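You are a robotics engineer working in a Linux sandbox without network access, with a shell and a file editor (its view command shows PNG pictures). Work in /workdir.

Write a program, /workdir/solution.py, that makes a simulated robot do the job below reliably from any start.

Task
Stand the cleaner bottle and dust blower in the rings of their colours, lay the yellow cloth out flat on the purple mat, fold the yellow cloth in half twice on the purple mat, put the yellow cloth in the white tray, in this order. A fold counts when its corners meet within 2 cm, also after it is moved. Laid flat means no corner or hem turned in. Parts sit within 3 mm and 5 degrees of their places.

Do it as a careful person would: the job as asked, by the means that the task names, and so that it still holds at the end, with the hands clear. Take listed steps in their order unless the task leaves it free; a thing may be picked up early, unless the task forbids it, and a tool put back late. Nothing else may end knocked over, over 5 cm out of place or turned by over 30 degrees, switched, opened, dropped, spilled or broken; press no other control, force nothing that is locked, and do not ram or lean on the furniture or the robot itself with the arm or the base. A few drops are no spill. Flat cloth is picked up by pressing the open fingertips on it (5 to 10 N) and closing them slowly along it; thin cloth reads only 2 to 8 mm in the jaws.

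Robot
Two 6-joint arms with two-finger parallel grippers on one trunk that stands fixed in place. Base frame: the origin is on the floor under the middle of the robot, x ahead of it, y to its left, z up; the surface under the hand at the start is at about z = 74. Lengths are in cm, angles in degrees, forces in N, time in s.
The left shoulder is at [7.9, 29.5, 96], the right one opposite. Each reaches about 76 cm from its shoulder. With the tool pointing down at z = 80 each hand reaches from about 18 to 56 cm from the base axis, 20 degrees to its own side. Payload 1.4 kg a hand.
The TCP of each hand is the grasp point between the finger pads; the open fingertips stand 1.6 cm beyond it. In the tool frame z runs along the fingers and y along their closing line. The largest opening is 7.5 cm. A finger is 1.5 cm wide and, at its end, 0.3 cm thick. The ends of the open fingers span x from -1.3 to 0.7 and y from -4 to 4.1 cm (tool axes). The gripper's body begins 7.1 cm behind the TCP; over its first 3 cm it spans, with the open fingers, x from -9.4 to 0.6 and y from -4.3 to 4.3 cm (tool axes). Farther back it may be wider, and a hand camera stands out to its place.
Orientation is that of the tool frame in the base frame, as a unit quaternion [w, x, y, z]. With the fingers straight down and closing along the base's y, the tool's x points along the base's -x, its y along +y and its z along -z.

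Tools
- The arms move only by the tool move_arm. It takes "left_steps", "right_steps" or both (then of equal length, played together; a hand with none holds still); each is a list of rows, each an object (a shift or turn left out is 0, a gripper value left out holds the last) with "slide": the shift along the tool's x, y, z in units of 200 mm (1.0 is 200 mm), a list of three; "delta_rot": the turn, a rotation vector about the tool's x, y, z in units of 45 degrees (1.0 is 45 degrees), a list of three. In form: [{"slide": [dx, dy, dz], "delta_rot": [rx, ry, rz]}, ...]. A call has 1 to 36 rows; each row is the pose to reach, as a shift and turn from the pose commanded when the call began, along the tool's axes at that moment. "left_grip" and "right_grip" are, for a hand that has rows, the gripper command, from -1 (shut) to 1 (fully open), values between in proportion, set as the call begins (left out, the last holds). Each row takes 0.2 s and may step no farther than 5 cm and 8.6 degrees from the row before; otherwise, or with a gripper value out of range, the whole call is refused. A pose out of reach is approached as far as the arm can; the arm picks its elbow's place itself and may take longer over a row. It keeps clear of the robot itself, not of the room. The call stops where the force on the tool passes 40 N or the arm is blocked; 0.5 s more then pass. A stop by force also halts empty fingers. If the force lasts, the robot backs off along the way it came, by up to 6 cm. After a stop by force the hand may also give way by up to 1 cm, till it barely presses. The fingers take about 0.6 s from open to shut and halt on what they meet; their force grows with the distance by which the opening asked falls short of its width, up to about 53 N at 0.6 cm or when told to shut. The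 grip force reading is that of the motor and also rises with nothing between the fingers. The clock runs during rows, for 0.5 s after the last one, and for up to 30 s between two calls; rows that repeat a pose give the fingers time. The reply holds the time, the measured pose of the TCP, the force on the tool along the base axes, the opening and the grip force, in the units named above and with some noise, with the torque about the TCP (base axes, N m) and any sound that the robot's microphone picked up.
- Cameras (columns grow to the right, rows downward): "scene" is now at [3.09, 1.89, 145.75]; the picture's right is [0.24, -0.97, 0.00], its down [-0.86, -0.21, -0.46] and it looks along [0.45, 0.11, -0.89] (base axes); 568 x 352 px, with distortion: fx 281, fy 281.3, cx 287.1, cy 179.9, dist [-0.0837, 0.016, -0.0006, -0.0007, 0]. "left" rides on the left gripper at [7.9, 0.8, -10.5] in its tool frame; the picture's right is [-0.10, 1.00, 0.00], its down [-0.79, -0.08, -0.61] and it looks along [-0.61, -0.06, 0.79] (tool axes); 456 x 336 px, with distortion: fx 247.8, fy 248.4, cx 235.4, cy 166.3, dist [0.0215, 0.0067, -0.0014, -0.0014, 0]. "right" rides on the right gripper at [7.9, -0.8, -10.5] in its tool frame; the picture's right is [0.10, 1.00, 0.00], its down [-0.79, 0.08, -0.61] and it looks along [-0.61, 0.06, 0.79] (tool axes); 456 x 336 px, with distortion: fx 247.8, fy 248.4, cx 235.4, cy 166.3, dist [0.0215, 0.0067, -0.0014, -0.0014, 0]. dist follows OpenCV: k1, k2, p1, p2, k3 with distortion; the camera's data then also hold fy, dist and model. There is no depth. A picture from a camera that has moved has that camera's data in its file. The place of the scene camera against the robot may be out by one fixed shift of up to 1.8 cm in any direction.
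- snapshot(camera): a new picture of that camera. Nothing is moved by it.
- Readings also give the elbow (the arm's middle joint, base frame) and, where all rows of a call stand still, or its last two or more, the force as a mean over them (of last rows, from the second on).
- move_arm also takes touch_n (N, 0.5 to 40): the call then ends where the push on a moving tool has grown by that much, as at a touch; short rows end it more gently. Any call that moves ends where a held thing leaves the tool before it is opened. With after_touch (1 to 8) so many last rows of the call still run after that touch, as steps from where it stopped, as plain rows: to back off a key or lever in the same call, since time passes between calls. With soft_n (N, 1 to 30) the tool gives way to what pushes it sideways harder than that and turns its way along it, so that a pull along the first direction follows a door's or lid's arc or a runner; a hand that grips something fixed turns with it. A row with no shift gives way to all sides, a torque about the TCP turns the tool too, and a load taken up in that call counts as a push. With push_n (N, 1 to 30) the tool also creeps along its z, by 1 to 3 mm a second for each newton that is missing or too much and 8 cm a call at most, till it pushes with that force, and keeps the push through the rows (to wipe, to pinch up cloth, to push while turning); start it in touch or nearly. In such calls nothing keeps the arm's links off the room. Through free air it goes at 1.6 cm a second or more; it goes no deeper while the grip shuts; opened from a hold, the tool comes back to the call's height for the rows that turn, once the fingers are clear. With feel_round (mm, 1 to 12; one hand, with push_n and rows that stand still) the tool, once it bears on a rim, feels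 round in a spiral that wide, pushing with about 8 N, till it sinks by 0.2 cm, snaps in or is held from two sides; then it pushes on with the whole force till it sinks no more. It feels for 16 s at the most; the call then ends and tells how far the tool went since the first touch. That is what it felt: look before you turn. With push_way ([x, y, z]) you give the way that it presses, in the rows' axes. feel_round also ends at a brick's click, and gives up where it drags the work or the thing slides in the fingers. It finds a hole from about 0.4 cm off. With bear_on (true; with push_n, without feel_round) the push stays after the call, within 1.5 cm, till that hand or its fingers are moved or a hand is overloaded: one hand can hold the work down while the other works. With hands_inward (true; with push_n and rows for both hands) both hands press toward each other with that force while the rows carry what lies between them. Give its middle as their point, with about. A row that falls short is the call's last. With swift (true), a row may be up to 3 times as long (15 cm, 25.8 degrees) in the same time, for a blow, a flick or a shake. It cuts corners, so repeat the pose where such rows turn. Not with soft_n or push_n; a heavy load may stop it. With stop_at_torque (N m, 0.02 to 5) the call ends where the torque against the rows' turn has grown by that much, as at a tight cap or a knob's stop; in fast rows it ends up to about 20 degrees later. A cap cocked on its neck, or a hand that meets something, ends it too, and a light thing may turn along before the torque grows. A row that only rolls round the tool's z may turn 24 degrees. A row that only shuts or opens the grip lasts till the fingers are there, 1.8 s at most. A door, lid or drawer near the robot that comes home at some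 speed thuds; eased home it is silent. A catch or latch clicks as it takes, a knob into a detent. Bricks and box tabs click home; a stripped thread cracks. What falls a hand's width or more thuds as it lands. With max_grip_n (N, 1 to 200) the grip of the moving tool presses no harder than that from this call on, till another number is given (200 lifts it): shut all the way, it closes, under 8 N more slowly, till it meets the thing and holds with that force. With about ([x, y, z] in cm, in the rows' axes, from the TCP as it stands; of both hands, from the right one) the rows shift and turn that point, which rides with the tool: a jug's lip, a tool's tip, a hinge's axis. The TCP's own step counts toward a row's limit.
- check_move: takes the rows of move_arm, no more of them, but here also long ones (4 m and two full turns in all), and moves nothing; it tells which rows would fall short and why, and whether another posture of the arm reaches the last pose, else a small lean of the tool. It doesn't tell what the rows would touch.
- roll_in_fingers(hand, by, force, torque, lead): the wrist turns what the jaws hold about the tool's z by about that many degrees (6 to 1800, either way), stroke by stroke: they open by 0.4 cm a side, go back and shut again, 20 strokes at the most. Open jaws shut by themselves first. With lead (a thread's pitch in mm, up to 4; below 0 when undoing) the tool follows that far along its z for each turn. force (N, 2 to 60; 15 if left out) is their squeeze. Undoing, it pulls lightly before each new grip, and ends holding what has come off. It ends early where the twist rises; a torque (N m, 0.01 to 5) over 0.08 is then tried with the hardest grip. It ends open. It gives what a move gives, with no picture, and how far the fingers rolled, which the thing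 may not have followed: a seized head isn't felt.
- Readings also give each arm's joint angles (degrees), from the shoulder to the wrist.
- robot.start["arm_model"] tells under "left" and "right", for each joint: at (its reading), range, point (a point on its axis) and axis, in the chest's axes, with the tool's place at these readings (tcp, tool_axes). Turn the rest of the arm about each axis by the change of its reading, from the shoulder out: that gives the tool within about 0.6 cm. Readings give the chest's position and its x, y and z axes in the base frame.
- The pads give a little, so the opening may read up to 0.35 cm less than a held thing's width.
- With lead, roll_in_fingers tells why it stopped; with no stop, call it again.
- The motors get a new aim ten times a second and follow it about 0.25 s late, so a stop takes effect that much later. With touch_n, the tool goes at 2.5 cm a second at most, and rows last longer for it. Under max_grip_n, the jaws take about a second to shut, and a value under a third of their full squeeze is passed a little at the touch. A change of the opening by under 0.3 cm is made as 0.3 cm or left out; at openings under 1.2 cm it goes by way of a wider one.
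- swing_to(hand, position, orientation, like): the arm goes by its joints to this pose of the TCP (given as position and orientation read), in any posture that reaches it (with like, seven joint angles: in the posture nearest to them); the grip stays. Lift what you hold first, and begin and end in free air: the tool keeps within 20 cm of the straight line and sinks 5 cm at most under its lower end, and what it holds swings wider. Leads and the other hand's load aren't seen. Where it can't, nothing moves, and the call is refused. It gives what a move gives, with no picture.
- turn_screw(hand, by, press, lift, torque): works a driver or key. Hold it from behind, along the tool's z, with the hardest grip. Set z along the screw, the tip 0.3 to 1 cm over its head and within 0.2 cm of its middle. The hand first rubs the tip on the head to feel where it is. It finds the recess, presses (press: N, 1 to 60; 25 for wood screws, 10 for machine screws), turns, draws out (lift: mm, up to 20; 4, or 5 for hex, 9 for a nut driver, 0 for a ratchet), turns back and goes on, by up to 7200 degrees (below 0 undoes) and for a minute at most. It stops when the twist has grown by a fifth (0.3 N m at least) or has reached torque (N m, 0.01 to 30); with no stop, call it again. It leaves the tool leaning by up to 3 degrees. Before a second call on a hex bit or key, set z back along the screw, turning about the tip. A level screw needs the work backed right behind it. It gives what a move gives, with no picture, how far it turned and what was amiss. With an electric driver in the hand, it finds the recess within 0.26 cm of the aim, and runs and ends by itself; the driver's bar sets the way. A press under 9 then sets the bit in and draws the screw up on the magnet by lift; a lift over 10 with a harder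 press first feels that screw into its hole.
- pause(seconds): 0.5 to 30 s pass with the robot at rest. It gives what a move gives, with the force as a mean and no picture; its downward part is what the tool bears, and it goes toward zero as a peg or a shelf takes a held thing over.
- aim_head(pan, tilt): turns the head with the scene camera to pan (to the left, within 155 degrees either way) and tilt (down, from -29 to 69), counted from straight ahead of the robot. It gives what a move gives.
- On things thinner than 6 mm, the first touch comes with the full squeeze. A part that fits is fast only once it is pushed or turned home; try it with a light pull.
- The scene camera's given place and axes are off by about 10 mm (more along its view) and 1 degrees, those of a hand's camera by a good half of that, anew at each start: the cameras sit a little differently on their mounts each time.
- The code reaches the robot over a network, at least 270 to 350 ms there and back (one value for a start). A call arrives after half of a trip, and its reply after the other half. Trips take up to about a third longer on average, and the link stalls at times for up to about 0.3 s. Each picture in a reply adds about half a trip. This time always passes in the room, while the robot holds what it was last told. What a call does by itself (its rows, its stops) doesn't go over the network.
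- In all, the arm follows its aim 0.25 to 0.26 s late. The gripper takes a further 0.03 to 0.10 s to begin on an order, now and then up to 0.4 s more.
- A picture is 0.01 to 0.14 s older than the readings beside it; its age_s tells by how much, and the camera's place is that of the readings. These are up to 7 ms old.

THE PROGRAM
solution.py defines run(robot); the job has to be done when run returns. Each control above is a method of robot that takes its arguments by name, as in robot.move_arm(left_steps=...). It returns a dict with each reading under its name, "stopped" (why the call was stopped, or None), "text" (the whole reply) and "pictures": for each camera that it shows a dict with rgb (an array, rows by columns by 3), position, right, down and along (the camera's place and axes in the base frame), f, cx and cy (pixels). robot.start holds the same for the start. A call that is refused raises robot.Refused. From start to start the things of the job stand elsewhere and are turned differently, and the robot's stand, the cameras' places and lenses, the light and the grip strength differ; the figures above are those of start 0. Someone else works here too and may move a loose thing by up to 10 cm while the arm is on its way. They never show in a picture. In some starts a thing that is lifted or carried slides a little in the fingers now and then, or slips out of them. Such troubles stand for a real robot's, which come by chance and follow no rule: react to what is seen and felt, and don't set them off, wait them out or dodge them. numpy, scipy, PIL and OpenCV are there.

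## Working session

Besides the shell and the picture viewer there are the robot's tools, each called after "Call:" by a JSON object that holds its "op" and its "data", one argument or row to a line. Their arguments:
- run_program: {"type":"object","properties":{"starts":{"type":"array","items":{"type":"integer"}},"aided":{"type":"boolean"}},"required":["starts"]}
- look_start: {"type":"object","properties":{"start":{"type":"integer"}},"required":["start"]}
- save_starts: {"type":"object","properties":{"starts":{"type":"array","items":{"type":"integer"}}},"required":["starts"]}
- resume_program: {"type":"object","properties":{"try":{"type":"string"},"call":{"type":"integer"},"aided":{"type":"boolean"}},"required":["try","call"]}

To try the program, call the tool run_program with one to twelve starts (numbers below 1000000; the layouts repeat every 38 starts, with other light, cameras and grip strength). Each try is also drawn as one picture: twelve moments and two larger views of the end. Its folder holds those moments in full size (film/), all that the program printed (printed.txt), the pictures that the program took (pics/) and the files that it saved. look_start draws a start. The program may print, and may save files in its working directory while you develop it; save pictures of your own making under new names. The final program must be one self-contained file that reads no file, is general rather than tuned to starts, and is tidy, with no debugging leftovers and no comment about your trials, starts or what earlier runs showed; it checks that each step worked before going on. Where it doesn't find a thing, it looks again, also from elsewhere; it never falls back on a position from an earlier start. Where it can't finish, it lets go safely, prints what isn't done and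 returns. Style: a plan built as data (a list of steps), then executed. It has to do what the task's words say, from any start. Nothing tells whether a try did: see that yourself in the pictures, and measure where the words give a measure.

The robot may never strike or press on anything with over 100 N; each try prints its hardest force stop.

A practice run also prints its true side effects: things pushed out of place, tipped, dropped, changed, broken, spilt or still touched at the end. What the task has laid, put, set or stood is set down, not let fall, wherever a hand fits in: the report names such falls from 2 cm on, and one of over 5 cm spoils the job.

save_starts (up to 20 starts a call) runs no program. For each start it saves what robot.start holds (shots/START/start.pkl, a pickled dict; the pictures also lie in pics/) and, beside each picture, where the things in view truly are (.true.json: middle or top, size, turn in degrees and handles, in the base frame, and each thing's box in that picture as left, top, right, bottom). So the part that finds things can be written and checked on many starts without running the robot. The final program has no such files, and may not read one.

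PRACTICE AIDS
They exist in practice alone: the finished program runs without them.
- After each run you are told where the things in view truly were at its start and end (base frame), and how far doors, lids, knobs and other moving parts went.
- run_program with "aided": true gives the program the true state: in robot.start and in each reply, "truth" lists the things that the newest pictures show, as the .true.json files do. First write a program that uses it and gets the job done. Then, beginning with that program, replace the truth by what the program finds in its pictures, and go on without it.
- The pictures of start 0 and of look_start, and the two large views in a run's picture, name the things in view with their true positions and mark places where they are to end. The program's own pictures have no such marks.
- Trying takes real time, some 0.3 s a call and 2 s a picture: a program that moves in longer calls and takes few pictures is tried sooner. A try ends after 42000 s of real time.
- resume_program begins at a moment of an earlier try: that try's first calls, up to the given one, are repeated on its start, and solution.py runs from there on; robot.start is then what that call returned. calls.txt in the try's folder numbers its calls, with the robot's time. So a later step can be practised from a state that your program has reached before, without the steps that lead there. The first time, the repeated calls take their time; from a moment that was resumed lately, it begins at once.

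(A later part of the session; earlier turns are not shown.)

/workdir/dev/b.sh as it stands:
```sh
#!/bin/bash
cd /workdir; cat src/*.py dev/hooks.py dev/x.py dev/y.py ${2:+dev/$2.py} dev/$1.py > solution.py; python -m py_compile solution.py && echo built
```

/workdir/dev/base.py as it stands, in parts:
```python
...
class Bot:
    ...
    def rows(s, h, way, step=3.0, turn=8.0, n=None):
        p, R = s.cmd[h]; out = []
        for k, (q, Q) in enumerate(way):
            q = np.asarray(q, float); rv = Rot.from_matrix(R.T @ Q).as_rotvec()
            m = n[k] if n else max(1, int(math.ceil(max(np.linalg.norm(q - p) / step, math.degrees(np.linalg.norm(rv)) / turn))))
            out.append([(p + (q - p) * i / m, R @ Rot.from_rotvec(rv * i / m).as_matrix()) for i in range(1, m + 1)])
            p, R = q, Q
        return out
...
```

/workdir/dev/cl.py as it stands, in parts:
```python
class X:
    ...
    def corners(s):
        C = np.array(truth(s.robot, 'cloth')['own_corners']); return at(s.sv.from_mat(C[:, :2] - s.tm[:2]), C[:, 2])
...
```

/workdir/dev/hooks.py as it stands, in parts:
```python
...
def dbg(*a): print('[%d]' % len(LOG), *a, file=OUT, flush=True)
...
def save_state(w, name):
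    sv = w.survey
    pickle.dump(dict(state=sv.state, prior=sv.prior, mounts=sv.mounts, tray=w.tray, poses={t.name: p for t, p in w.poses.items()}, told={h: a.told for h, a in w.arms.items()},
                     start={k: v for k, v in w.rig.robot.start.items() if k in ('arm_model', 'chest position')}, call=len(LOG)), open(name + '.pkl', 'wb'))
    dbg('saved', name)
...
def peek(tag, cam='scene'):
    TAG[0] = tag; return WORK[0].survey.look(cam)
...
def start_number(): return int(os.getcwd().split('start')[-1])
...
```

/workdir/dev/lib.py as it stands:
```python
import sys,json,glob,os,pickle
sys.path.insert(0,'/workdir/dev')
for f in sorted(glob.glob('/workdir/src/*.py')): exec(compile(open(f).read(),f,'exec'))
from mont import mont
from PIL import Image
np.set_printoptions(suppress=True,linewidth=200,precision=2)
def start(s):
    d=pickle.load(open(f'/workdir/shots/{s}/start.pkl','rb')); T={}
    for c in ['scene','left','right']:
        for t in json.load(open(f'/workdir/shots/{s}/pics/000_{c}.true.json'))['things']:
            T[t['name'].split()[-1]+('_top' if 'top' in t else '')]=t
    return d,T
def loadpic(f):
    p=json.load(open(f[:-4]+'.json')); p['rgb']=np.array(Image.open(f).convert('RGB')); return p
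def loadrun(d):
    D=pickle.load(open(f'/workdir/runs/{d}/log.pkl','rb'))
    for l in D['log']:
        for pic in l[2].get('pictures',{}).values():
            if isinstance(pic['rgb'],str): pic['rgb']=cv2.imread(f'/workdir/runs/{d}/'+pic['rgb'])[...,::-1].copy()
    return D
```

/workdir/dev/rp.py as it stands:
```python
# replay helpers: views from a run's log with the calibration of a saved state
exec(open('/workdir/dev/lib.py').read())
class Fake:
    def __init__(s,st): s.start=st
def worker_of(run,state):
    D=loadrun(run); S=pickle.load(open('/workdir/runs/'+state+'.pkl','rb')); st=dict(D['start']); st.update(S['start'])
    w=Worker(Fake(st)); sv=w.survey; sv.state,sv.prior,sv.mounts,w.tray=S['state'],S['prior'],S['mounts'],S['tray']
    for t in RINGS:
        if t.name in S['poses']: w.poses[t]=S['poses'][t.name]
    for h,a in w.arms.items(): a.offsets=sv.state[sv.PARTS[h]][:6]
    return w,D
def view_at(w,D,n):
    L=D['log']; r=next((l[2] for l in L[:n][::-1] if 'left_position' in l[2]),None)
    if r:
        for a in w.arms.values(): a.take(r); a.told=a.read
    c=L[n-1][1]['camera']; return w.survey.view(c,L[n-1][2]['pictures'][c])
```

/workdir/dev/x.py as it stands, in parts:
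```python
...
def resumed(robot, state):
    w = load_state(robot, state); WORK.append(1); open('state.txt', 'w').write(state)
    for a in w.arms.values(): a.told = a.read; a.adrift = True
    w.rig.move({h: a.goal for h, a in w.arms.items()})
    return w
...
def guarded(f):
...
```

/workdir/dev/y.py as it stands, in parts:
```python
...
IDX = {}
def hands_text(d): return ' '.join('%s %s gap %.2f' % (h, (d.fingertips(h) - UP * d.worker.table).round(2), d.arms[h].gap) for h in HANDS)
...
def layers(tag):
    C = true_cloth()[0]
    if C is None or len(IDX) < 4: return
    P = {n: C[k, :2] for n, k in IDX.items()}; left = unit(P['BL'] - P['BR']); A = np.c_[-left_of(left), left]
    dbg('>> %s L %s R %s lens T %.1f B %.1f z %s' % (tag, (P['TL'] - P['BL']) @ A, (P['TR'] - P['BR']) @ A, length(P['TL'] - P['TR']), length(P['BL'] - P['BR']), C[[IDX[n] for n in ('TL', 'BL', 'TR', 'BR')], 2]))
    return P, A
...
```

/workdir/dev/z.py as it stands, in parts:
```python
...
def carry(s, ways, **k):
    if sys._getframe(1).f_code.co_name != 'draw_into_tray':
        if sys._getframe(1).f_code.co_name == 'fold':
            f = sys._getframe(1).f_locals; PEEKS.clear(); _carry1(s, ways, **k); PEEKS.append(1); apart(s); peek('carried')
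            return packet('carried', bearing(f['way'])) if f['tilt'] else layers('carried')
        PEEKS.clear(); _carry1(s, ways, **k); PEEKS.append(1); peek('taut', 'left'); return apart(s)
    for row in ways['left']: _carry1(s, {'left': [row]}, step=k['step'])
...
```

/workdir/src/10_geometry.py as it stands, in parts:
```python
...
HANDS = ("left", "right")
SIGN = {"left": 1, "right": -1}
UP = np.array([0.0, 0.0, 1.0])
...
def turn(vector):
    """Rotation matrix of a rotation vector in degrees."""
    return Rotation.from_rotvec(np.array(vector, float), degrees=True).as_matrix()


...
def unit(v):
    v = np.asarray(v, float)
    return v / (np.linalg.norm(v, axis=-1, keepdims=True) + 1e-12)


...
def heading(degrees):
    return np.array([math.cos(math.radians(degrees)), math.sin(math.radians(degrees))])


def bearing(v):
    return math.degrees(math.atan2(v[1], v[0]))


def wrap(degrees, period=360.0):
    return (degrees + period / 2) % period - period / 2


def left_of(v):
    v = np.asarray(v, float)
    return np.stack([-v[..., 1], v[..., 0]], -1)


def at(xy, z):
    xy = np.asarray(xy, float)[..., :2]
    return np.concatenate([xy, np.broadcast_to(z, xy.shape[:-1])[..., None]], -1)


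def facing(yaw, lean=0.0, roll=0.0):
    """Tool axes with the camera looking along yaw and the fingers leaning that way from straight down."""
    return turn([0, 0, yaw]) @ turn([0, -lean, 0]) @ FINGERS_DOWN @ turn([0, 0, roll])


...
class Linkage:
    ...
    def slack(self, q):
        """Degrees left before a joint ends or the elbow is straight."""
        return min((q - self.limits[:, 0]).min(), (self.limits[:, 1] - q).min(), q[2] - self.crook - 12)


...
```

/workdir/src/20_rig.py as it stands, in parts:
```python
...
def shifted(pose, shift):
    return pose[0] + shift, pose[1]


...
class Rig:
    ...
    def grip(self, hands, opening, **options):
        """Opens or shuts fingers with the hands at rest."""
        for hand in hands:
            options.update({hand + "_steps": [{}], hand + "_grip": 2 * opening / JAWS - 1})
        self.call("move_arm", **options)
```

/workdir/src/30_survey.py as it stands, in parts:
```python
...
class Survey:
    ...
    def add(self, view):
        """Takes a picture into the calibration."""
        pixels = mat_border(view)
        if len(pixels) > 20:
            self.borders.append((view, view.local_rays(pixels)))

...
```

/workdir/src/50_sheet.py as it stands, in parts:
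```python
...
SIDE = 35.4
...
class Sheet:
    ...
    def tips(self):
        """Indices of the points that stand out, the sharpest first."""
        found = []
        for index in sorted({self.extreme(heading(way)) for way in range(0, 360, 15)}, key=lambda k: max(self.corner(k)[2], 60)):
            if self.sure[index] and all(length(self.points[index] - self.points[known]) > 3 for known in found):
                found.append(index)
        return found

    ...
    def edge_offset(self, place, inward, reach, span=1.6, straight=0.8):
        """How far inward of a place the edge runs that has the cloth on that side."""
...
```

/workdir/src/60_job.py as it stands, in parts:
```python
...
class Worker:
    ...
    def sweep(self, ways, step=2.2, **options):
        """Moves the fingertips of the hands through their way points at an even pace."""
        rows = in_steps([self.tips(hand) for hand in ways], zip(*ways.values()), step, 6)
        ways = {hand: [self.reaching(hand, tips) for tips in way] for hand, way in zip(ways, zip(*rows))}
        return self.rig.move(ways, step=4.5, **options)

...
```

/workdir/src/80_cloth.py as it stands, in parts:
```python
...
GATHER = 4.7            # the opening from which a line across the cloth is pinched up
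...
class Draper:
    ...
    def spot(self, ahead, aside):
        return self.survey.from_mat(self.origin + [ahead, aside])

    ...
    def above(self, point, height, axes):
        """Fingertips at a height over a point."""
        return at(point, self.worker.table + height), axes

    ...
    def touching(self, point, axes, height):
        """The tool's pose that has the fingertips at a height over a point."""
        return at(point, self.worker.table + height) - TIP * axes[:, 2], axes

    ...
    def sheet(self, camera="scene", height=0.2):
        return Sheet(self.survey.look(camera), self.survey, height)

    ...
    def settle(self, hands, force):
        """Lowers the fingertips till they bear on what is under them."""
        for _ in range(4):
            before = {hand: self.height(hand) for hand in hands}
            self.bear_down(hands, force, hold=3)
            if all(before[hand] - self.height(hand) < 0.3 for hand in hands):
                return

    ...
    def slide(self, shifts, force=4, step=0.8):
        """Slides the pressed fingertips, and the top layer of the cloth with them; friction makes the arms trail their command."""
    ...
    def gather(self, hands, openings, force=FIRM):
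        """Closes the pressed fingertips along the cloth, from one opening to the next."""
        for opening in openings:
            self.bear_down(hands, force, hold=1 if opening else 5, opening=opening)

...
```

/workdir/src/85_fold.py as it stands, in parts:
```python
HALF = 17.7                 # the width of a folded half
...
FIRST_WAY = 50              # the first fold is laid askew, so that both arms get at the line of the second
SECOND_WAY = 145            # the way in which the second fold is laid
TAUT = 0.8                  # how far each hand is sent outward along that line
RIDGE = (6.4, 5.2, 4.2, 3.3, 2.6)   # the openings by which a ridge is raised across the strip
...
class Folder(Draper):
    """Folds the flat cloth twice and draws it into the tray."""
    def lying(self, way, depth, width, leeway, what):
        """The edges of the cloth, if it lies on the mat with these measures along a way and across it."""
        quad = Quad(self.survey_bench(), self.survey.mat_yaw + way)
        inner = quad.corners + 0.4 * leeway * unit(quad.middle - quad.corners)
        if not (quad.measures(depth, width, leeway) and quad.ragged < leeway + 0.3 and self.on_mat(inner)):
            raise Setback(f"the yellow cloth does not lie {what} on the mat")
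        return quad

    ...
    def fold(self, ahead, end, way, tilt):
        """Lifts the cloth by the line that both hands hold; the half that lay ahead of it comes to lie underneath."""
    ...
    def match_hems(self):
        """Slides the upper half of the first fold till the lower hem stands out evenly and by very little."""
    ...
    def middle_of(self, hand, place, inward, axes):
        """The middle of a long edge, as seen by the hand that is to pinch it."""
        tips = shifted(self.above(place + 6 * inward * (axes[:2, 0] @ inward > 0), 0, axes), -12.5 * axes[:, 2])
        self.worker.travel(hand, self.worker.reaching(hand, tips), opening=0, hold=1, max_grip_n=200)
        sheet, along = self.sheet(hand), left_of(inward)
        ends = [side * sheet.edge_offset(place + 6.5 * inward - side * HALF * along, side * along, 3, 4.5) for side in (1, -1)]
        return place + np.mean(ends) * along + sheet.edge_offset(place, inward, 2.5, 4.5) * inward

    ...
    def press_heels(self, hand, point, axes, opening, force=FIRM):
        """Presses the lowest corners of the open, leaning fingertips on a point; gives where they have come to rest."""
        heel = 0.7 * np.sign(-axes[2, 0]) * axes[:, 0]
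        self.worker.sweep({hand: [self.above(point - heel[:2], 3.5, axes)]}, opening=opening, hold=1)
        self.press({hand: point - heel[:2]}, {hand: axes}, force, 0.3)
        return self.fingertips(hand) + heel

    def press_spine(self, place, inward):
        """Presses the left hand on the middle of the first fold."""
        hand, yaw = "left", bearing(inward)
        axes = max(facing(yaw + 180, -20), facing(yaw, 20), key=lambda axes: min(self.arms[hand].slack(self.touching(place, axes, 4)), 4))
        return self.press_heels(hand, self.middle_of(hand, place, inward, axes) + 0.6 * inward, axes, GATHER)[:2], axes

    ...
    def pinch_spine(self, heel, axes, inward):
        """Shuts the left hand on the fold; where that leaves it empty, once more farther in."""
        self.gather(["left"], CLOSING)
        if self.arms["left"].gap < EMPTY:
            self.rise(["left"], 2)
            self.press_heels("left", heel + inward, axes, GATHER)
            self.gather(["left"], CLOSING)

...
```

```bash
cd /workdir && cat > dev/e100.py <<'EOF'
def stations(grip, middle, ahead, end, way, tilt):
    (point, axes), rows = grip, []
    point = point + TAUT * unit(point - middle)
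    hung = end - PATH[0][0] * way
    for place, height, turned, tilted in [(middle, 10, 0, 0), ((2 * middle + hung) / 3, 18, 0.3, 0), (hung, 20, 1, 0)] + [(end - b * way, h, 1, t) for b, h, t in PATH]:
        spin = turn(UP * turned * wrap(bearing(way) - bearing(ahead)))
        rows.append((place + spin[:2, :2] @ (point - middle), height, turn(at(left_of(way), 0) * tilt * tilted) @ spin @ axes))
    return rows
PATH = [(28, 16, .3), (13.5, 12.8, .8), (7.5, 8.5, 1), (3.5, 4.5, 1), (1, 2, 1), (0, 1.5, 1)]
Folder.stations = staticmethod(stations)
def show(s, tag, *cams):
    for c in cams: peek(tag, c)
    layers(tag); dbg('     ', hands_text(s))
def cone(s):
    w = s.worker
    quad = s.lying(FIRST_WAY, HALF, SIDE, 2.2, "folded"); a = quad.ahead
    R = facing(bearing(a), 38)
    hem = s.middle_of("right", quad.corners[[0, 3]].mean(0), a, R)
    heel, axes = s.press_spine(quad.corners[1:3].mean(0), -a)
    s.pinch_spine(heel, axes, -a)
    s.held.add("left")
    w.sweep({"left": [shifted(w.tips("left"), at(-a, 5))]}, step=1, hold=1)
    show(s, 'cone', 'right', 'scene')
    line = unit(heel - hem); p = hem + 5.5 * line
    w.sweep({"right": [s.above(p - 2.5 * line, 3.5, R)]}, opening=GATHER, hold=1)
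    w.sweep({"right": [s.above(p, 1, R)]}, step=.8, exact=True, hold=1)
    show(s, 'astride', 'right')
    for opening in (2.5, 1.2, 0): s.rig.grip(["right"], opening)
    s.held.add("right")
    w.sweep({"right": [shifted(w.tips("right"), 2.5 * UP)], "left": [shifted(w.tips("left"), at(.7 * a, -1.5))]}, step=.8, hold=1)
    show(s, 'ridge', 'right', 'scene')
    s.rig.grip(["right"], 2)
    w.sweep({"right": [s.above(hem + 1.6 * line, 2, R)]}, step=.8, exact=True, hold=1)
    show(s, 'slid', 'right')
    for opening in (1.2, 0): s.rig.grip(["right"], opening)
    show(s, 'held', 'right', 'scene')
    end = s.spot(38.5, min(s.robot_line + 8, s.tray_side - 20))
    s.fold(quad.left, end, heading(s.survey.mat_yaw + SECOND_WAY), 30)
    s.lying(SECOND_WAY, HALF, HALF, 2.2, "folded twice")
def go(robot):
    w = resumed(robot, '144_start%d/stood' % start_number()); d = Folder(w)
    IDX.update(eval(next(l for l in open('/workdir/runs/144_start%d/dbg.txt' % start_number()) if 'corners {' in l).split('corners')[1]))
    cone(d); save_state(w, 'packet')
run = guarded(go)
EOF
bash dev/b.sh e100 z
```

```text
built
```

Call:
{"op": "resume_program", "data": {
  "try": "144_start17",
  "call": 246,
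  "aided": true
}}

```text
start 17: the program ran to its end; ended at 598 s after 46 calls; force stops 0; side effects: none; picture: runs/145_start17/film.png
truly, at the start (base frame, cm): blue screen cleaner bottle middle [48.7, -5.1, 81.2], turned -162.0 degrees; red dust blower middle [48.8, 9.2, 80.4], turned 52.0 degrees; yellow cloth middle [52.7, -32.6, 75.7], its own corners [[50.0, -27.2, 74.1], [43.7, -36.0, 74.3], [59.5, -34.9, 74.1], [55.4, -25.3, 74.1]], 26% lying open; purple mat top [54.6, 3.6, 74.0], turned -90.0 degrees; white tray top [36.8, 41.9, 74.4], turned -90.0 degrees; white tray middle [40.6, 41.9, 75.8], turned -90.0 degrees; red-taped hard disk middle [37.6, 69.8, 79.6], turned -90.0 degrees; disk holder middle [37.6, 69.8, 75.6], turned -90.0 degrees; hard disk middle [37.6, 83.2, 80.4], turned -90.0 degrees
truly, at the end (base frame, cm): blue screen cleaner bottle middle [53.0, 47.0, 81.6], turned -102.0 degrees; red dust blower middle [52.8, 37.0, 80.8], turned 86.0 degrees; yellow cloth middle [50.2, 6.0, 74.9], its own corners [[58.4, -4.6, 74.1], [55.9, 6.0, 74.1], [47.6, -7.9, 74.5], [48.5, -7.2, 74.2]], 34% lying open; purple mat top [54.6, 3.6, 74.0], turned -90.0 degrees; white tray top [36.8, 41.9, 74.4], turned -90.0 degrees; white tray middle [40.6, 41.9, 75.8], turned -90.0 degrees; red-taped hard disk middle [37.6, 69.8, 79.6], turned -90.0 degrees; disk holder middle [37.6, 69.8, 75.6], turned -90.0 degrees
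```

Call:
{"op": "resume_program", "data": {
  "try": "144_start19",
  "call": 305,
  "aided": true
}}

```text
start 19: the program ran to its end; ended at 702 s after 38 calls; force stops 0; side effects: clean cloth is still touched; picture: runs/146_start19/film.png
truly, at the start (base frame, cm): blue screen cleaner bottle middle [38.4, 24.7, 81.2], turned -97.0 degrees; red dust blower middle [31.0, 6.6, 80.4], turned -94.0 degrees; yellow cloth middle [48.4, -26.4, 75.9], its own corners [[44.4, -21.8, 74.1], [38.3, -30.5, 75.1], [56.9, -28.7, 74.1], [51.8, -18.6, 74.1]], 25% lying open; purple mat top [49.6, 8.6, 74.0], turned -90.0 degrees; white tray top [31.8, 46.9, 74.4], turned -90.0 degrees; white tray middle [35.6, 46.9, 75.8], turned -90.0 degrees
truly, at the end (base frame, cm): blue screen cleaner bottle middle [48.1, 52.0, 81.6], turned -59.0 degrees; red dust blower middle [47.8, 42.0, 80.8], turned 1.0 degrees; yellow cloth middle [64.9, -2.5, 82.5], its own corners [[60.1, -9.2, 74.1], [65.0, 3.6, 74.5], [65.8, 3.2, 74.4], [60.8, -10.2, 74.1]], 12% lying open; purple mat top [49.6, 8.6, 74.0], turned -90.0 degrees; white tray top [31.8, 46.9, 74.4], turned -90.0 degrees
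```

```bash
cd /workdir; ls -la --time-style=full-iso runs/145_start17/dbg.txt runs/146_start19/dbg.txt runs/145_start17/state.txt runs/146_start19/state.txt; cut -c1-200 runs/145_start17/dbg.txt; cut -c1-200 runs/146_start19/dbg.txt; python dev/tv.py x.85 c6 145_start17 146_start19 cone astride ridge slid held carried folded_twice
```

```text
-rw-r--r-- 1 agent agent 3320 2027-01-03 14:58:11.426880392 +0000 runs/145_start17/dbg.txt
-rw-r--r-- 1 agent agent   17 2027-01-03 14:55:13.264299141 +0000 runs/145_start17/state.txt
-rw-r--r-- 1 agent agent 2196 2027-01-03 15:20:41.918937353 +0000 runs/146_start19/dbg.txt
-rw-r--r-- 1 agent agent   17 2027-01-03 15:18:06.744104789 +0000 runs/146_start19/state.txt
[2]   <folded> t=525 open 0.51 top 1.4 (50.4 -13.1 0.1) (23.7 10.3 0.1) (23.7 10.5 0.2) (50.1 -12.3 0.3) sides [35.4  0.2 34.8  0.9]
[2]    lying folded ang [105. 101. 100. 101.] tipsides [17.  35.2 17.1 35.5] sides [17.7 35.9 17.5 35.9] ragged 0.5 blunt [0.8 0.3 0.3 0.3] mid [42.6  5.3] yaw 49
[2] >> strip L [0.15 0.13] R [0.41 0.75] lens T 34.8 B 35.4 z [0.2 0.1 0.3 0.1]
[4]    middle right along 0.92 in -0.15 true along 0.42
[6]    middle left along 0.35 in -0.25 true along 0.14
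[11]    pressed left off [ 0.18 -0.07] h 0.13
[15]    STOPPED stopped in row 2 (left hand): the held thing left the tool; the commanded pose is now the measured one
[20]   <cone> t=554 open 0.47 top 5.4 (50.9 -12.4 0.1) (24.6 11.1 0.1) (24.9 11.4 0.3) (50.4 -11.2 0.3) sides [35.3  0.5 34.1  1.3]
[20] >> cone L [ 0.42 -0.03] R [0.57 1.17] lens T 34.1 B 35.3 z [0.3 0.1 0.3 0.1]
[20]       left [46.78  9.45  3.85] gap 0.18 right [31.84 -7.56 10.07] gap 0.00
[23] >> astride L [ 0.42 -0.03] R [0.64 1.09] lens T 34.2 B 35.3 z [0.3 0.1 0.3 0.1]
[23]       left [46.78  9.46  3.87] gap 0.18 right [40.02  2.65  1.1 ] gap 4.68
[26]    margin right 0.1 at [40.22  2.75 77.46]
[29]   <ridge> t=566 open 0.47 top 5.2 (50.9 -12.4 0.1) (24.7 11.1 0.3) (25.6 10.1 0.3) (49.1 -10.7 0.3) sides [35.2  1.4 31.3  2.5]
[29] >> ridge L [-0.09 -1.41] R [0.08 2.47] lens T 31.3 B 35.2 z [0.3 0.3 0.3 0.1]
[29]       left [47.3   9.83  2.73] gap 0.18 right [40.14  2.77  3.33] gap 0.18
[32] >> slid L [-0.09 -1.41] R [0.08 2.47] lens T 31.3 B 35.2 z [0.3 0.3 0.3 0.1]
[32]       left [47.23  9.83  2.66] gap 0.18 right [37.14 -0.29  2.03] gap 1.98
[36]   <held> t=573 open 0.47 top 4.3 (50.9 -12.4 0.1) (24.7 11.1 0.3) (25.6 10.1 0.3) (49.1 -10.7 0.3) sides [35.2  1.4 31.3  2.5]
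[36] >> held L [-0.09 -1.41] R [0.08 2.47] lens T 31.3 B 35.2 z [0.3 0.3 0.3 0.1]
[36]       left [47.22  9.83  2.65] gap 0.18 right [37.12 -0.33  2.08] gap 0.18
[37]    apart told 15.75 is 15.40 left [66.15 -2.49 20.08] gap 0.18 right [ 56.6  -14.57  20.43] gap 0.18
[38]   <carried> t=579 open 0.13 top 20.9 (62.4 -11.1 0.1) (56.9 4.3 0.1) (58.6 -15.1 3.2) (58.4 -13.7 4.1) sides [16.4 19.7  1.7  6.2]
[38] >> carried max 19.74 (-0.0 0.0 3.2) (-12.7 -14.8 0.1) (0.7 -5.4 0.1) (-1.0 -1.0 4.1)
[39]    apart told 15.75 is 15.27 left [43.27 13.75  1.73] gap 0.18 right [33.75  1.81  1.89] gap 0.18
[40]   <carried> t=587 open 0.34 top 4.2 (57.5 -5.0 0.1) (55.1 5.6 0.1) (46.7 -8.2 0.5) (47.6 -7.5 0.2) sides [10.9 16.2  1.2 10.2]
[40] >> carried max 16.19 (-0.0 0.0 0.5) (-1.2 -16.1 0.1) (7.0 -8.9 0.1) (0.3 -1.1 0.2)
[41]    margin left 0.1 at [40.99 15.66 77.53]
[45]   <folded_twice> t=597 open 0.34 top 4.1 (57.5 -5.0 0.1) (55.1 5.6 0.1) (46.7 -8.2 0.5) (47.6 -7.5 0.2) sides [10.9 16.2  1.2 10.2]
[45]    lying folded twice ang [127. 150. 102. 118.] tipsides [18.4 17.6 16.5 24. ] sides [22.9 17.5 17.4 28.5] ragged 5.3 blunt [4.2 1.1 0.5 0.6] mid [47.3  5.9] yaw 141
[45]   !! SETBACK the yellow cloth does not lie folded twice on the mat lying<lying<lying<cone
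[45] >> PACKET max 16.19 (-0.0 0.0 0.5) (-1.2 -16.1 0.1) (7.0 -8.9 0.1) (0.3 -1.1 0.2)
[45] TROUBLE the yellow cloth does not lie folded twice on the mat
[46]   <trouble> t=597 open 0.34 top 4.1 (57.5 -5.0 0.1) (55.1 5.6 0.1) (46.7 -8.2 0.5) (47.6 -7.5 0.2) sides [10.9 16.2  1.2 10.2]
[46] == END t=597
[2]   <folded> t=646 open 0.52 top 1.3 (51.0 -12.6 0.1) (23.3 9.9 0.5) (23.9 9.9 0.5) (51.6 -12.2 1.0) sides [35.7  0.6 35.4  1.2]
[2]    lying folded ang [112. 110.  99. 102.] tipsides [17.1 35.1 17.1 35.3] sides [17.6 36.  17.7 35.6] ragged 0.4 blunt [0.7 0.4 0.3 0.4] mid [43.  1.] yaw 50
[2] >> strip L [ 0.38 -0.46] R [ 0.69 -0.21] lens T 35.4 B 35.7 z [0.5 0.5 1.  0.1]
[4]    middle right along 0.38 in -0.21 true along 0.22
[6]    middle left along -0.28 in 0.07 true along -0.01
[11]    pressed left off [ 0.17 -0.11] h -0.04
[16]    STOPPED stopped in row 2 (left hand): the held thing left the tool; the commanded pose is now the measured one
[20]   <cone> t=676 open 0.47 top 5.4 (51.7 -11.7 0.1) (24.3 11.1 0.6) (24.8 11.1 0.5) (52.3 -11.2 0.9) sides [35.5  0.5 35.3  1.1]
[20] >> cone L [ 0.32 -0.38] R [ 0.77 -0.13] lens T 35.3 B 35.5 z [0.5 0.6 0.9 0.1]
[20]       left [46.16  9.9   3.78] gap 0.19 right [32.09 -7.42  9.85] gap 0.00
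[23] >> astride L [ 0.32 -0.38] R [ 0.77 -0.13] lens T 35.3 B 35.5 z [0.5 0.6 0.9 0.1]
[23]       left [46.17  9.9   3.81] gap 0.19 right [40.44  2.7   0.91] gap 4.71
[26]    margin right -0.4 at [40.99  2.6  77.32]
[29]   <ridge> t=688 open 0.47 top 4.4 (51.7 -11.7 0.1) (24.3 11.2 0.6) (24.9 11.2 0.5) (52.3 -11.2 0.9) sides [35.6  0.6 35.3  1.1]
[29] >> ridge L [ 0.39 -0.46] R [ 0.77 -0.13] lens T 35.3 B 35.6 z [0.5 0.6 0.9 0.1]
[29]       left [46.53 10.34  2.63] gap 0.19 right [40.5   2.72  3.26] gap 0.00
[32] >> slid L [ 0.39 -0.46] R [ 0.77 -0.13] lens T 35.3 B 35.6 z [0.5 0.6 0.9 0.1]
[32]       left [46.55 10.34  2.63] gap 0.19 right [38.07 -0.4   1.95] gap 2.01
[36]   <held> t=695 open 0.47 top 4.4 (51.7 -11.7 0.1) (24.3 11.2 0.6) (24.9 11.2 0.5) (52.3 -11.2 0.9) sides [35.6  0.6 35.3  1.1]
[36] >> held L [ 0.39 -0.46] R [ 0.77 -0.13] lens T 35.3 B 35.6 z [0.5 0.6 0.9 0.1]
[36]       left [46.56 10.35  2.62] gap 0.19 right [38.04 -0.36  2.04] gap 0.00
[37]   !! SETBACK the yellow cloth did not come along carry<g<carry<fold
[37] TROUBLE the yellow cloth did not come along
[38]   <trouble> t=701 open 0.12 top 20.1 (59.4 -8.9 0.1) (64.2 4.0 0.4) (65.0 3.6 0.4) (60.2 -9.9 0.1) sides [13.7  0.9 14.3  1.2]
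[38] == END t=701
```

View /workdir/view/a.png

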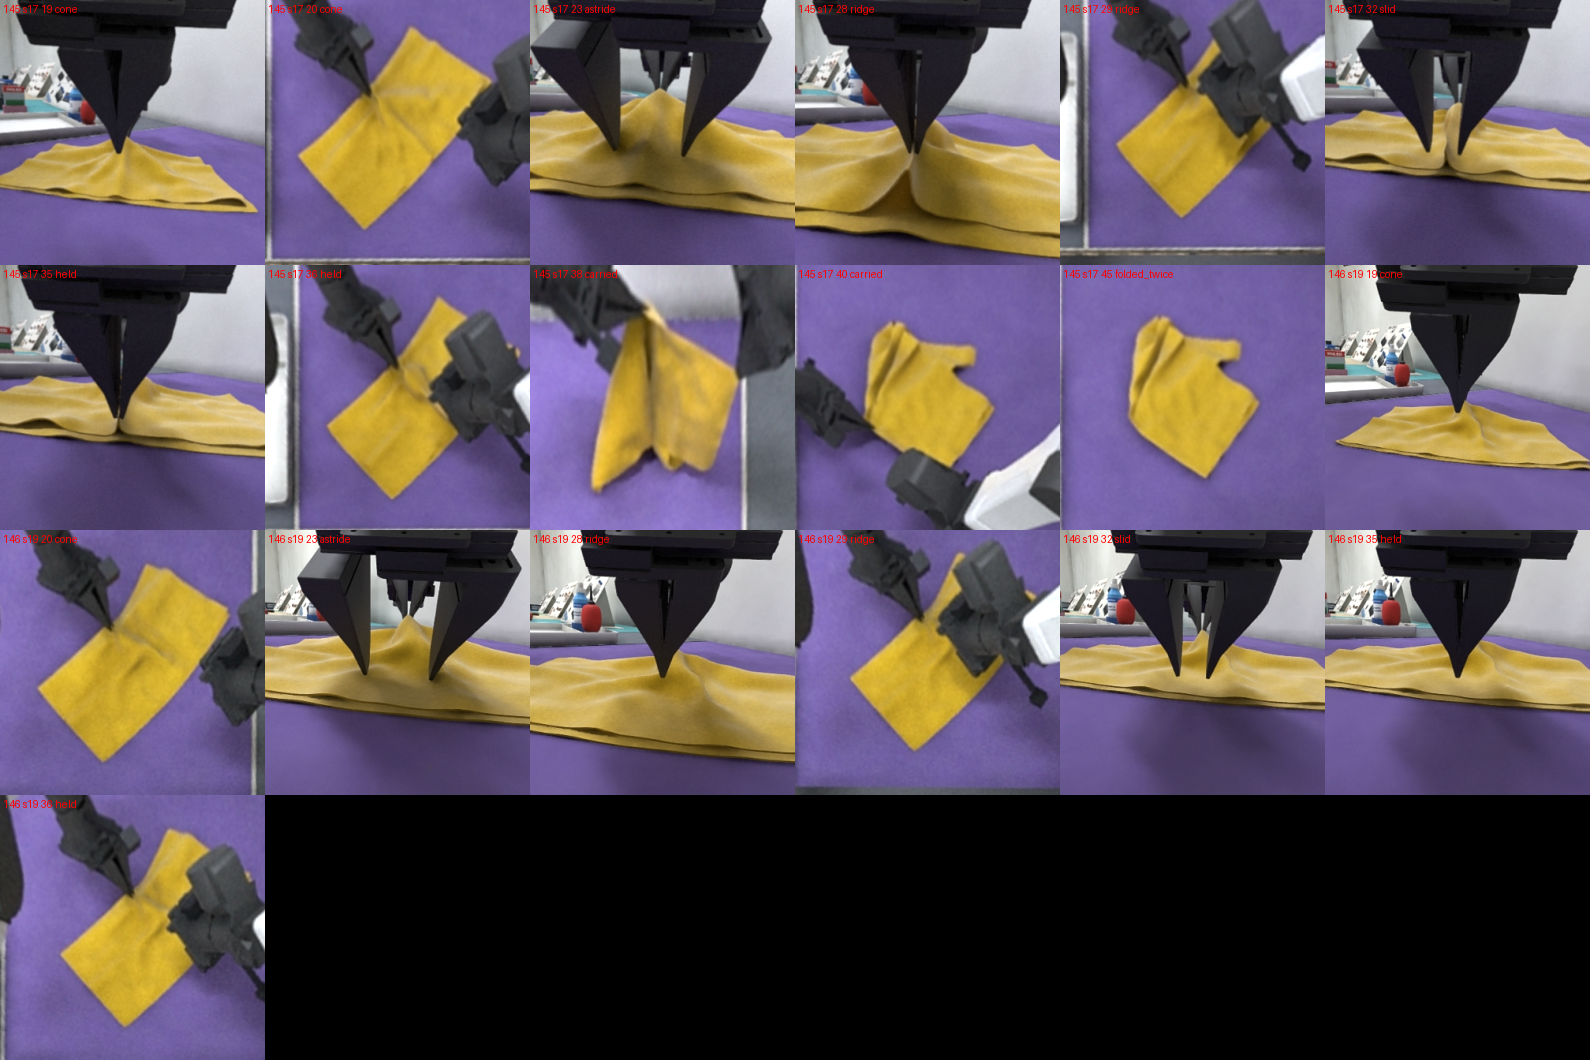

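```bash
cd /workdir && sed -n '1,12p' dev/e100.py > dev/e101.py && cat >> dev/e101.py <<'EOF'
BARE = 1.3
def press_hems(self, place, inward):
    hand, axes, along = "right", facing(bearing(inward), 34), left_of(inward)
    aim = self.middle_of(hand, place, inward, axes) + 0.55 * inward
    aim -= (aim - place) @ along / 2 * along
    heel = self.press_heels(hand, aim, axes, RIDGE[0])
    show(self, 'heels', 'right')
    self.gather([hand], RIDGE[1:-1])
    self.gather([hand], (2.59,))
    show(self, 'tent', 'right', 'scene')
def twice(s):
    w = s.worker
    quad = s.lying(FIRST_WAY, HALF, SIDE, 2.2, "folded"); a = quad.ahead
    place, yaw = quad.corners[1:3].mean(0), bearing(-a)
    axes = max(facing(yaw + 180, -20), facing(yaw, 20), key=lambda axes: min(s.arms['left'].slack(s.touching(place, axes, 4)), 4))
    spine = s.middle_of('left', place, -a, axes)
    press_hems(s, quad.corners[[0, 3]].mean(0), a)
    w.sweep({"right": [shifted(w.tips("right"), 1.0 * UP)]}, step=0.5)
    s.rig.grip(["right"], 6)
    w.sweep({"right": [shifted(w.tips("right"), at(2.6 * a, 0))]}, step=0.7, exact=True)
    s.settle(["right"], 4)
    show(s, 'astride', 'right')
    s.slide({"right": -BARE * a})
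    w.sweep({"right": [shifted(w.tips("right"), 0.7 * UP)]}, step=0.5)
    show(s, 'slid', 'right', 'scene')
    for opening in (2.5, 1.2, 0): s.rig.grip(["right"], opening)
    off = s.sheet('left').edge_offset(spine, -a, 2.5, 4.5); dbg('   spine moved %.2f' % off)
    heel = s.press_heels('left', spine - (off + .8) * a, axes, GATHER)[:2]
    s.pinch_spine(heel, axes, -a)
    s.held.update(HANDS)
    s.carry({hand: [shifted(s.worker.tips(hand), at(sign * .5 * a, 1.5))] for hand, sign in SIGN.items()}, step=0.6)
    show(s, 'held', 'right', 'scene')
    end = s.spot(38.5, min(s.robot_line + 8, s.tray_side - 20))
    s.fold(quad.left, end, heading(s.survey.mat_yaw + SECOND_WAY), 30)
    s.lying(SECOND_WAY, HALF, HALF, 2.2, "folded twice")
def go(robot):
    w = resumed(robot, '144_start%d/stood' % start_number()); d = Folder(w)
    IDX.update(eval(next(l for l in open('/workdir/runs/144_start%d/dbg.txt' % start_number()) if 'corners {' in l).split('corners')[1]))
    d.match_hems(); dbg('matched')
    twice(d); save_state(w, 'packet')
run = guarded(go)
EOF
bash dev/b.sh e101 z
```

```text
built
```

Call:
{"op": "resume_program", "data": {
  "try": "144_start17",
  "call": 246,
  "aided": true
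}}

```text
start 17: the program ran to its end; ended at 699 s after 100 calls; force stops 0; side effects: none; picture: runs/147_start17/film.png
truly, at the start (base frame, cm): blue screen cleaner bottle middle [48.7, -5.1, 81.2], turned -162.0 degrees; red dust blower middle [48.8, 9.2, 80.4], turned 52.0 degrees; yellow cloth middle [52.7, -32.6, 75.7], its own corners [[50.0, -27.2, 74.1], [43.7, -36.0, 74.3], [59.5, -34.9, 74.1], [55.4, -25.3, 74.1]], 26% lying open; purple mat top [54.6, 3.6, 74.0], turned -90.0 degrees; white tray top [36.8, 41.9, 74.4], turned -90.0 degrees; white tray middle [40.6, 41.9, 75.8], turned -90.0 degrees; red-taped hard disk middle [37.6, 69.8, 79.6], turned -90.0 degrees; disk holder middle [37.6, 69.8, 75.6], turned -90.0 degrees; hard disk middle [37.6, 83.2, 80.4], turned -90.0 degrees
truly, at the end (base frame, cm): blue screen cleaner bottle middle [53.0, 47.0, 81.6], turned -102.0 degrees; red dust blower middle [52.8, 37.0, 80.8], turned 86.0 degrees; yellow cloth middle [44.4, 3.6, 74.7], its own corners [[48.6, -9.2, 74.1], [45.7, -8.0, 74.1], [44.1, -7.1, 74.1], [47.6, -4.7, 74.4]], 28% lying open; purple mat top [54.6, 3.6, 74.0], turned -90.0 degrees; white tray top [36.8, 41.9, 74.4], turned -90.0 degrees; white tray middle [40.6, 41.9, 75.8], turned -90.0 degrees; red-taped hard disk middle [37.6, 69.8, 79.6], turned -90.0 degrees; disk holder middle [37.6, 69.8, 75.6], turned -90.0 degrees
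```

```bash
cd /workdir; grep -v "^\S*\s*<" runs/147_start17/dbg.txt | cut -c1-170; python dev/tv.py x.85 c6 147_start17 heels tent astride slid taut held carried folded_twice
```

```text
[2]    lying folded ang [105. 101. 100. 101.] tipsides [17.  35.2 17.1 35.5] sides [17.7 35.9 17.5 35.9] ragged 0.5 blunt [0.8 0.3 0.3 0.3] mid [42.6  5.3] yaw 49
[2] >> strip L [0.15 0.13] R [0.41 0.75] lens T 34.8 B 35.4 z [0.2 0.1 0.3 0.1]
[4]    misses L 1.05 R 0.50
[11]    pressed left off [0.13 0.  ] h -0.01 right off [-0.05  0.36] h -0.02
[11]    slide right [55.  1.] by [0.4 0.7] left [36. 18.] by [0.7 1.1]
[18]    lying folded ang [102.  93. 100. 106.] tipsides [17.2 35.6 17.3 35.3] sides [17.9 35.9 17.6 35.9] ragged 0.5 blunt [0.7 0.1 0.3 0.5] mid [42.6  5.4] yaw 49
[18] >> strip L [0.94 0.29] R [0.62 0.81] lens T 34.9 B 35.4 z [0.2 0.2 0.4 0.1]
[20]    misses L 0.30 R 0.10
[27]    pressed left off [ 0.   -0.06] h -0.02 right off [0.01 0.3 ] h -0.01
[27]    slide left [36. 18.] by [0.3 0.4]
[35]    lying folded ang [102.  93. 100. 109.] tipsides [17.2 35.6 17.3 35.3] sides [17.9 35.9 17.7 35.9] ragged 0.5 blunt [0.7 0.1 0.2 0.6] mid [42.6  5.5] yaw 48
[35] >> strip L [1.16 0.35] R [0.7  0.87] lens T 34.9 B 35.4 z [0.2 0.3 0.4 0.1]
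[37]    misses L 0.20 R 0.00
[37] matched
[39]    lying folded ang [102.  93. 100. 109.] tipsides [17.2 35.7 17.3 35.3] sides [17.9 35.9 17.7 35.8] ragged 0.5 blunt [0.7 0.1 0.3 0.5] mid [42.6  5.5] yaw 48
[39] >> strip L [1.16 0.35] R [0.7  0.87] lens T 34.9 B 35.4 z [0.2 0.3 0.4 0.1]
[41]    middle left along 0.25 in -0.18 true along 0.04
[43]    middle right along 0.74 in -0.10 true along 0.20
[48]    pressed right off [-0.2   0.07] h 0.27
[60]    slide right [39.  2.] by [-0.9 -1. ]
[74]    STOPPED stopped in row 1 (right hand): the held thing left the tool; the commanded pose is now the measured one
[76]    spine moved 0.05
[81]    pressed left off [ 0.15 -0.1 ] h 0.15
[85]    STOPPED stopped in row 2 (left hand): the held thing left the tool; the commanded pose is now the measured one
[89]    apart told 13.45 is 12.73 left [47.57 10.31  0.7 ] gap 0.21 right [38.62  1.25  2.13] gap 0.31
[92]    apart told 15.05 is 13.92 left [65.54 -2.85 19.74] gap 0.18 right [ 57.15 -13.95  20.54] gap 0.31
[93] >> carried max 5.82 (-0.0 0.0 6.2) (-1.0 1.7 5.6) (0.5 -0.2 2.5) (0.7 -3.8 6.3)
[94]    apart told 15.05 is 14.22 left [42.91 13.85  1.54] gap 0.18 right [34.06  2.73  2.06] gap 0.31
[95] >> carried max 5.10 (-0.0 0.0 0.1) (1.8 -0.2 0.1) (5.0 -0.8 0.1) (1.6 -4.0 0.4)
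[96]    margin left 0.2 at [40.71 15.44 77.53]
[100]    lying folded twice ang [ 98. 106. 101. 107.] tipsides [17.7 17.9 18.3 16.1] sides [18.9 18.4 19.3 17.7] ragged 1.3 blunt [0.4 1.5 0.7 1. ] mid [44.3  3. ] yaw 14
[100] >> PACKET max 4.97 (-0.0 0.0 0.1) (1.8 -0.2 0.1) (4.9 -0.9 0.1) (1.5 -4.0 0.4)
[100] saved packet
[100] == END t=698
```

View /workdir/view/a.png

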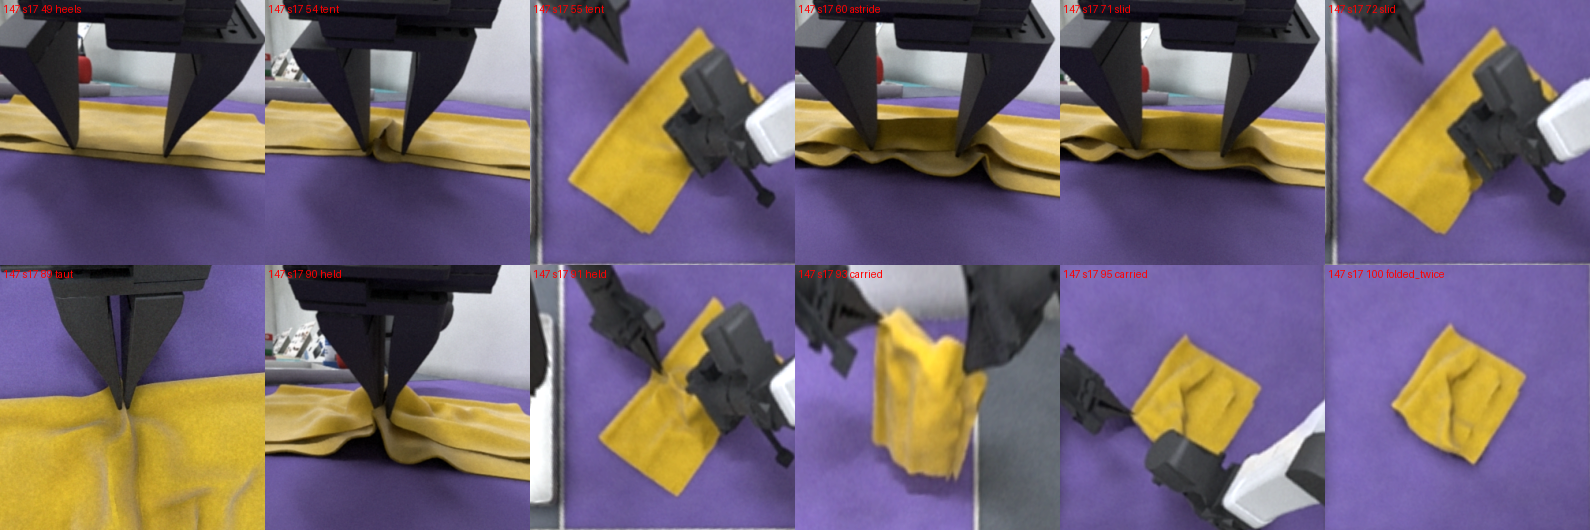

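```bash
cd /workdir && sed -n '/^\[48\]/,/^\[92\]/p' runs/147_start17/dbg.txt | cut -c1-170; cat dev/rp.py | head -40; python - <<'EOF'
import pickle,numpy as np
np.set_printoptions(precision=2,suppress=True)
D=pickle.load(open('/workdir/runs/147_start17/log.pkl','rb'))
for n,l in enumerate(D['log']):
    if 43<=n<=90 and l[0]=='move_arm':
        r=l[2]; h='right' if 'right_steps' in l[1] else 'left'
        print(n+1,h,{k:(round(v,2) if isinstance(v,float) else v) for k,v in l[1].items() if k!='push_way'},r[h+'_position'],r[h+'_finger_gap'],r[h+'_ft_force'])
EOF
```

```text
[48]    pressed right off [-0.2   0.07] h 0.27
[55]   <tent> t=624 open 0.49 top 2.2 (48.5 -12.6 0.1) (24.6 8.4 0.3) (24.8 9.7 0.2) (48.6 -11.4 0.4) sides [31.8  1.3 31.7  1.2]
[60]    slide right [39.  2.] by [-0.9 -1. ]
[72]   <slid> t=645 open 0.49 top 2.7 (48.8 -12.8 0.1) (24.5 8.5 0.3) (24.7 9.8 0.2) (48.9 -11.6 0.5) sides [32.3  1.3 32.2  1.3]
[74]    STOPPED stopped in row 1 (right hand): the held thing left the tool; the commanded pose is now the measured one
[76]    spine moved 0.05
[81]    pressed left off [ 0.15 -0.1 ] h 0.15
[85]    STOPPED stopped in row 2 (left hand): the held thing left the tool; the commanded pose is now the measured one
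[89]    apart told 13.45 is 12.73 left [47.57 10.31  0.7 ] gap 0.21 right [38.62  1.25  2.13] gap 0.31
[91]   <held> t=674 open 0.45 top 4.8 (48.6 -12.5 0.1) (25.1 7.4 0.2) (25.6 8.1 0.3) (47.1 -10.4 0.3) sides [30.7  0.9 28.3  2.6]
[92]    apart told 15.05 is 13.92 left [65.54 -2.85 19.74] gap 0.18 right [ 57.15 -13.95  20.54] gap 0.31
# replay helpers: views from a run's log with the calibration of a saved state
exec(open('/workdir/dev/lib.py').read())
class Fake:
    def __init__(s,st): s.start=st
def worker_of(run,state):
    D=loadrun(run); S=pickle.load(open('/workdir/runs/'+state+'.pkl','rb')); st=dict(D['start']); st.update(S['start'])
    w=Worker(Fake(st)); sv=w.survey; sv.state,sv.prior,sv.mounts,w.tray=S['state'],S['prior'],S['mounts'],S['tray']
    for t in RINGS:
        if t.name in S['poses']: w.poses[t]=S['poses'][t.name]
    for h,a in w.arms.items(): a.offsets=sv.state[sv.PARTS[h]][:6]
    return w,D
def view_at(w,D,n):
    L=D['log']; r=next((l[2] for l in L[:n][::-1] if 'left_position' in l[2]),None)
    if r:
        for a in w.arms.values(): a.take(r); a.told=a.read
    c=L[n-1][1]['camera']; return w.survey.view(c,L[n-1][2]['pictures'][c])
44 right {'right_steps': 6, 'right_grip': 0.71} [37.09, -0.32, 79.97] 6.4 [-1.9, -2.6, 1.1]
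45 right {'right_steps': 1} [37.24, -0.15, 78.9] 6.4 [0.2, -1.6, 2.0]
46 right {'right_steps': 3} [37.22, -0.16, 77.07] 6.4 [-0.5, -1.0, 1.1]
47 right {'push_n': 9, 'right_steps': 4} [37.28, -0.03, 76.31] 6.4 [-5.0, -7.6, 18.3]
48 right {'push_n': 9, 'right_steps': 4} [37.33, -0.01, 76.41] 6.4 [-3.0, -3.1, 8.8]
50 right {'push_n': 9, 'right_steps': 2, 'right_grip': 0.39} [37.5, 0.2, 76.34] 5.25 [-2.2, -4.7, 12.9]
51 right {'push_n': 9, 'right_steps': 2, 'right_grip': 0.12} [37.62, 0.35, 76.35] 4.03 [-4.6, -4.7, 12.9]
52 right {'push_n': 9, 'right_steps': 2, 'right_grip': -0.12} [37.73, 0.43, 76.36] 3.33 [-3.0, -3.4, 12.1]
53 right {'push_n': 9, 'right_steps': 2, 'right_grip': -0.31} [37.79, 0.57, 76.39] 2.63 [-1.1, -2.7, 7.4]
56 right {'right_steps': 2} [37.35, -0.06, 76.59] 2.37 [-0.2, -0.5, -1.3]
57 right {'right_steps': 1, 'right_grip': 0.6} [37.34, -0.12, 76.58] 5.95 [1.5, 1.3, -0.5]
58 right {'right_steps': 4} [39.15, 1.89, 76.72] 5.95 [-3.0, -2.8, 1.8]
59 right {'push_n': 4, 'right_steps': 4} [39.13, 1.98, 76.46] 5.95 [-2.6, -4.1, 10.7]
61 right {'push_n': 4, 'right_steps': 3} [38.68, 1.4, 76.53] 5.95 [1.7, 3.1, 1.3]
62 right {'push_n': 4, 'right_steps': 2} [38.61, 1.36, 76.42] 5.95 [-0.5, -1.9, 9.3]
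63 right {'push_n': 4, 'right_steps': 2} [38.65, 1.3, 76.51] 5.95 [2.2, 2.0, 2.4]
64 right {'push_n': 4, 'right_steps': 2} [38.56, 1.24, 76.45] 5.95 [1.3, 1.4, 5.1]
65 right {'push_n': 4, 'right_steps': 2} [38.52, 1.21, 76.46] 5.95 [1.0, 2.0, 4.0]
66 right {'push_n': 4, 'right_steps': 2} [38.49, 1.14, 76.46] 5.95 [2.2, 3.2, 5.2]
67 right {'push_n': 4, 'right_steps': 2} [38.4, 1.04, 76.44] 5.95 [3.3, 2.7, 4.7]
68 right {'push_n': 4, 'right_steps': 2} [38.32, 0.92, 76.4] 5.95 [2.5, 2.6, 5.6]
69 right {'push_n': 4, 'right_steps': 2} [38.45, 1.17, 76.19] 5.95 [-9.8, -8.6, 25.8]
70 right {'right_steps': 2} [38.48, 1.23, 76.37] 5.95 [-2.4, -1.6, 9.9]
73 right {'right_steps': 1, 'right_grip': -0.33} [38.49, 1.28, 76.39] 2.5 [0.4, -0.9, 5.8]
74 right {'right_steps': 1, 'right_grip': -0.68} [38.62, 1.56, 76.65] 1.04 [0.3, 0.7, 0.2]
75 right {'right_steps': 1, 'right_grip': -1.0} [38.55, 1.52, 76.62] 0.34 [-0.5, 0.4, 2.1]
77 left {'left_steps': 5, 'left_grip': 0.25} [48.75, 11.33, 79.87] 4.68 [-4.2, 1.1, 1.1]
78 left {'left_steps': 1} [48.64, 11.33, 78.64] 4.68 [2.3, -1.4, 0.8]
79 left {'left_steps': 3} [48.61, 11.25, 76.8] 4.68 [-2.7, 0.3, 1.0]
80 left {'push_n': 9, 'left_steps': 4} [48.58, 11.17, 76.08] 4.68 [-2.3, 2.5, 8.0]
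81 left {'push_n': 9, 'left_steps': 4} [48.57, 11.16, 76.05] 4.68 [-1.4, 2.1, 10.3]
82 left {'push_n': 9, 'left_steps': 2, 'left_grip': 0.01} [48.35, 11.3, 76.02] 3.69 [1.0, 3.3, 10.2]
83 left {'push_n': 9, 'left_steps': 2, 'left_grip': -0.23} [48.21, 11.28, 76.0] 2.94 [2.4, 1.7, 9.8]
84 left {'push_n': 9, 'left_steps': 2, 'left_grip': -0.47} [48.21, 11.17, 76.0] 2.0 [4.9, 1.6, 10.4]
85 left {'push_n': 9, 'left_steps': 2, 'left_grip': -0.68} [48.31, 10.84, 76.3] 1.25 [0.7, -0.3, 1.5]
86 left {'push_n': 9, 'left_steps': 2, 'left_grip': -0.84} [48.28, 10.81, 76.09] 0.6 [5.6, 1.3, 8.2]
87 left {'push_n': 9, 'left_steps': 6, 'left_grip': -1.0} [48.19, 10.74, 76.03] 0.18 [4.0, 2.1, 11.0]
88 right {'left_steps': 3, 'right_steps': 3} [38.5, 1.4, 78.28] 0.31 [3.3, 4.0, -2.4]
```

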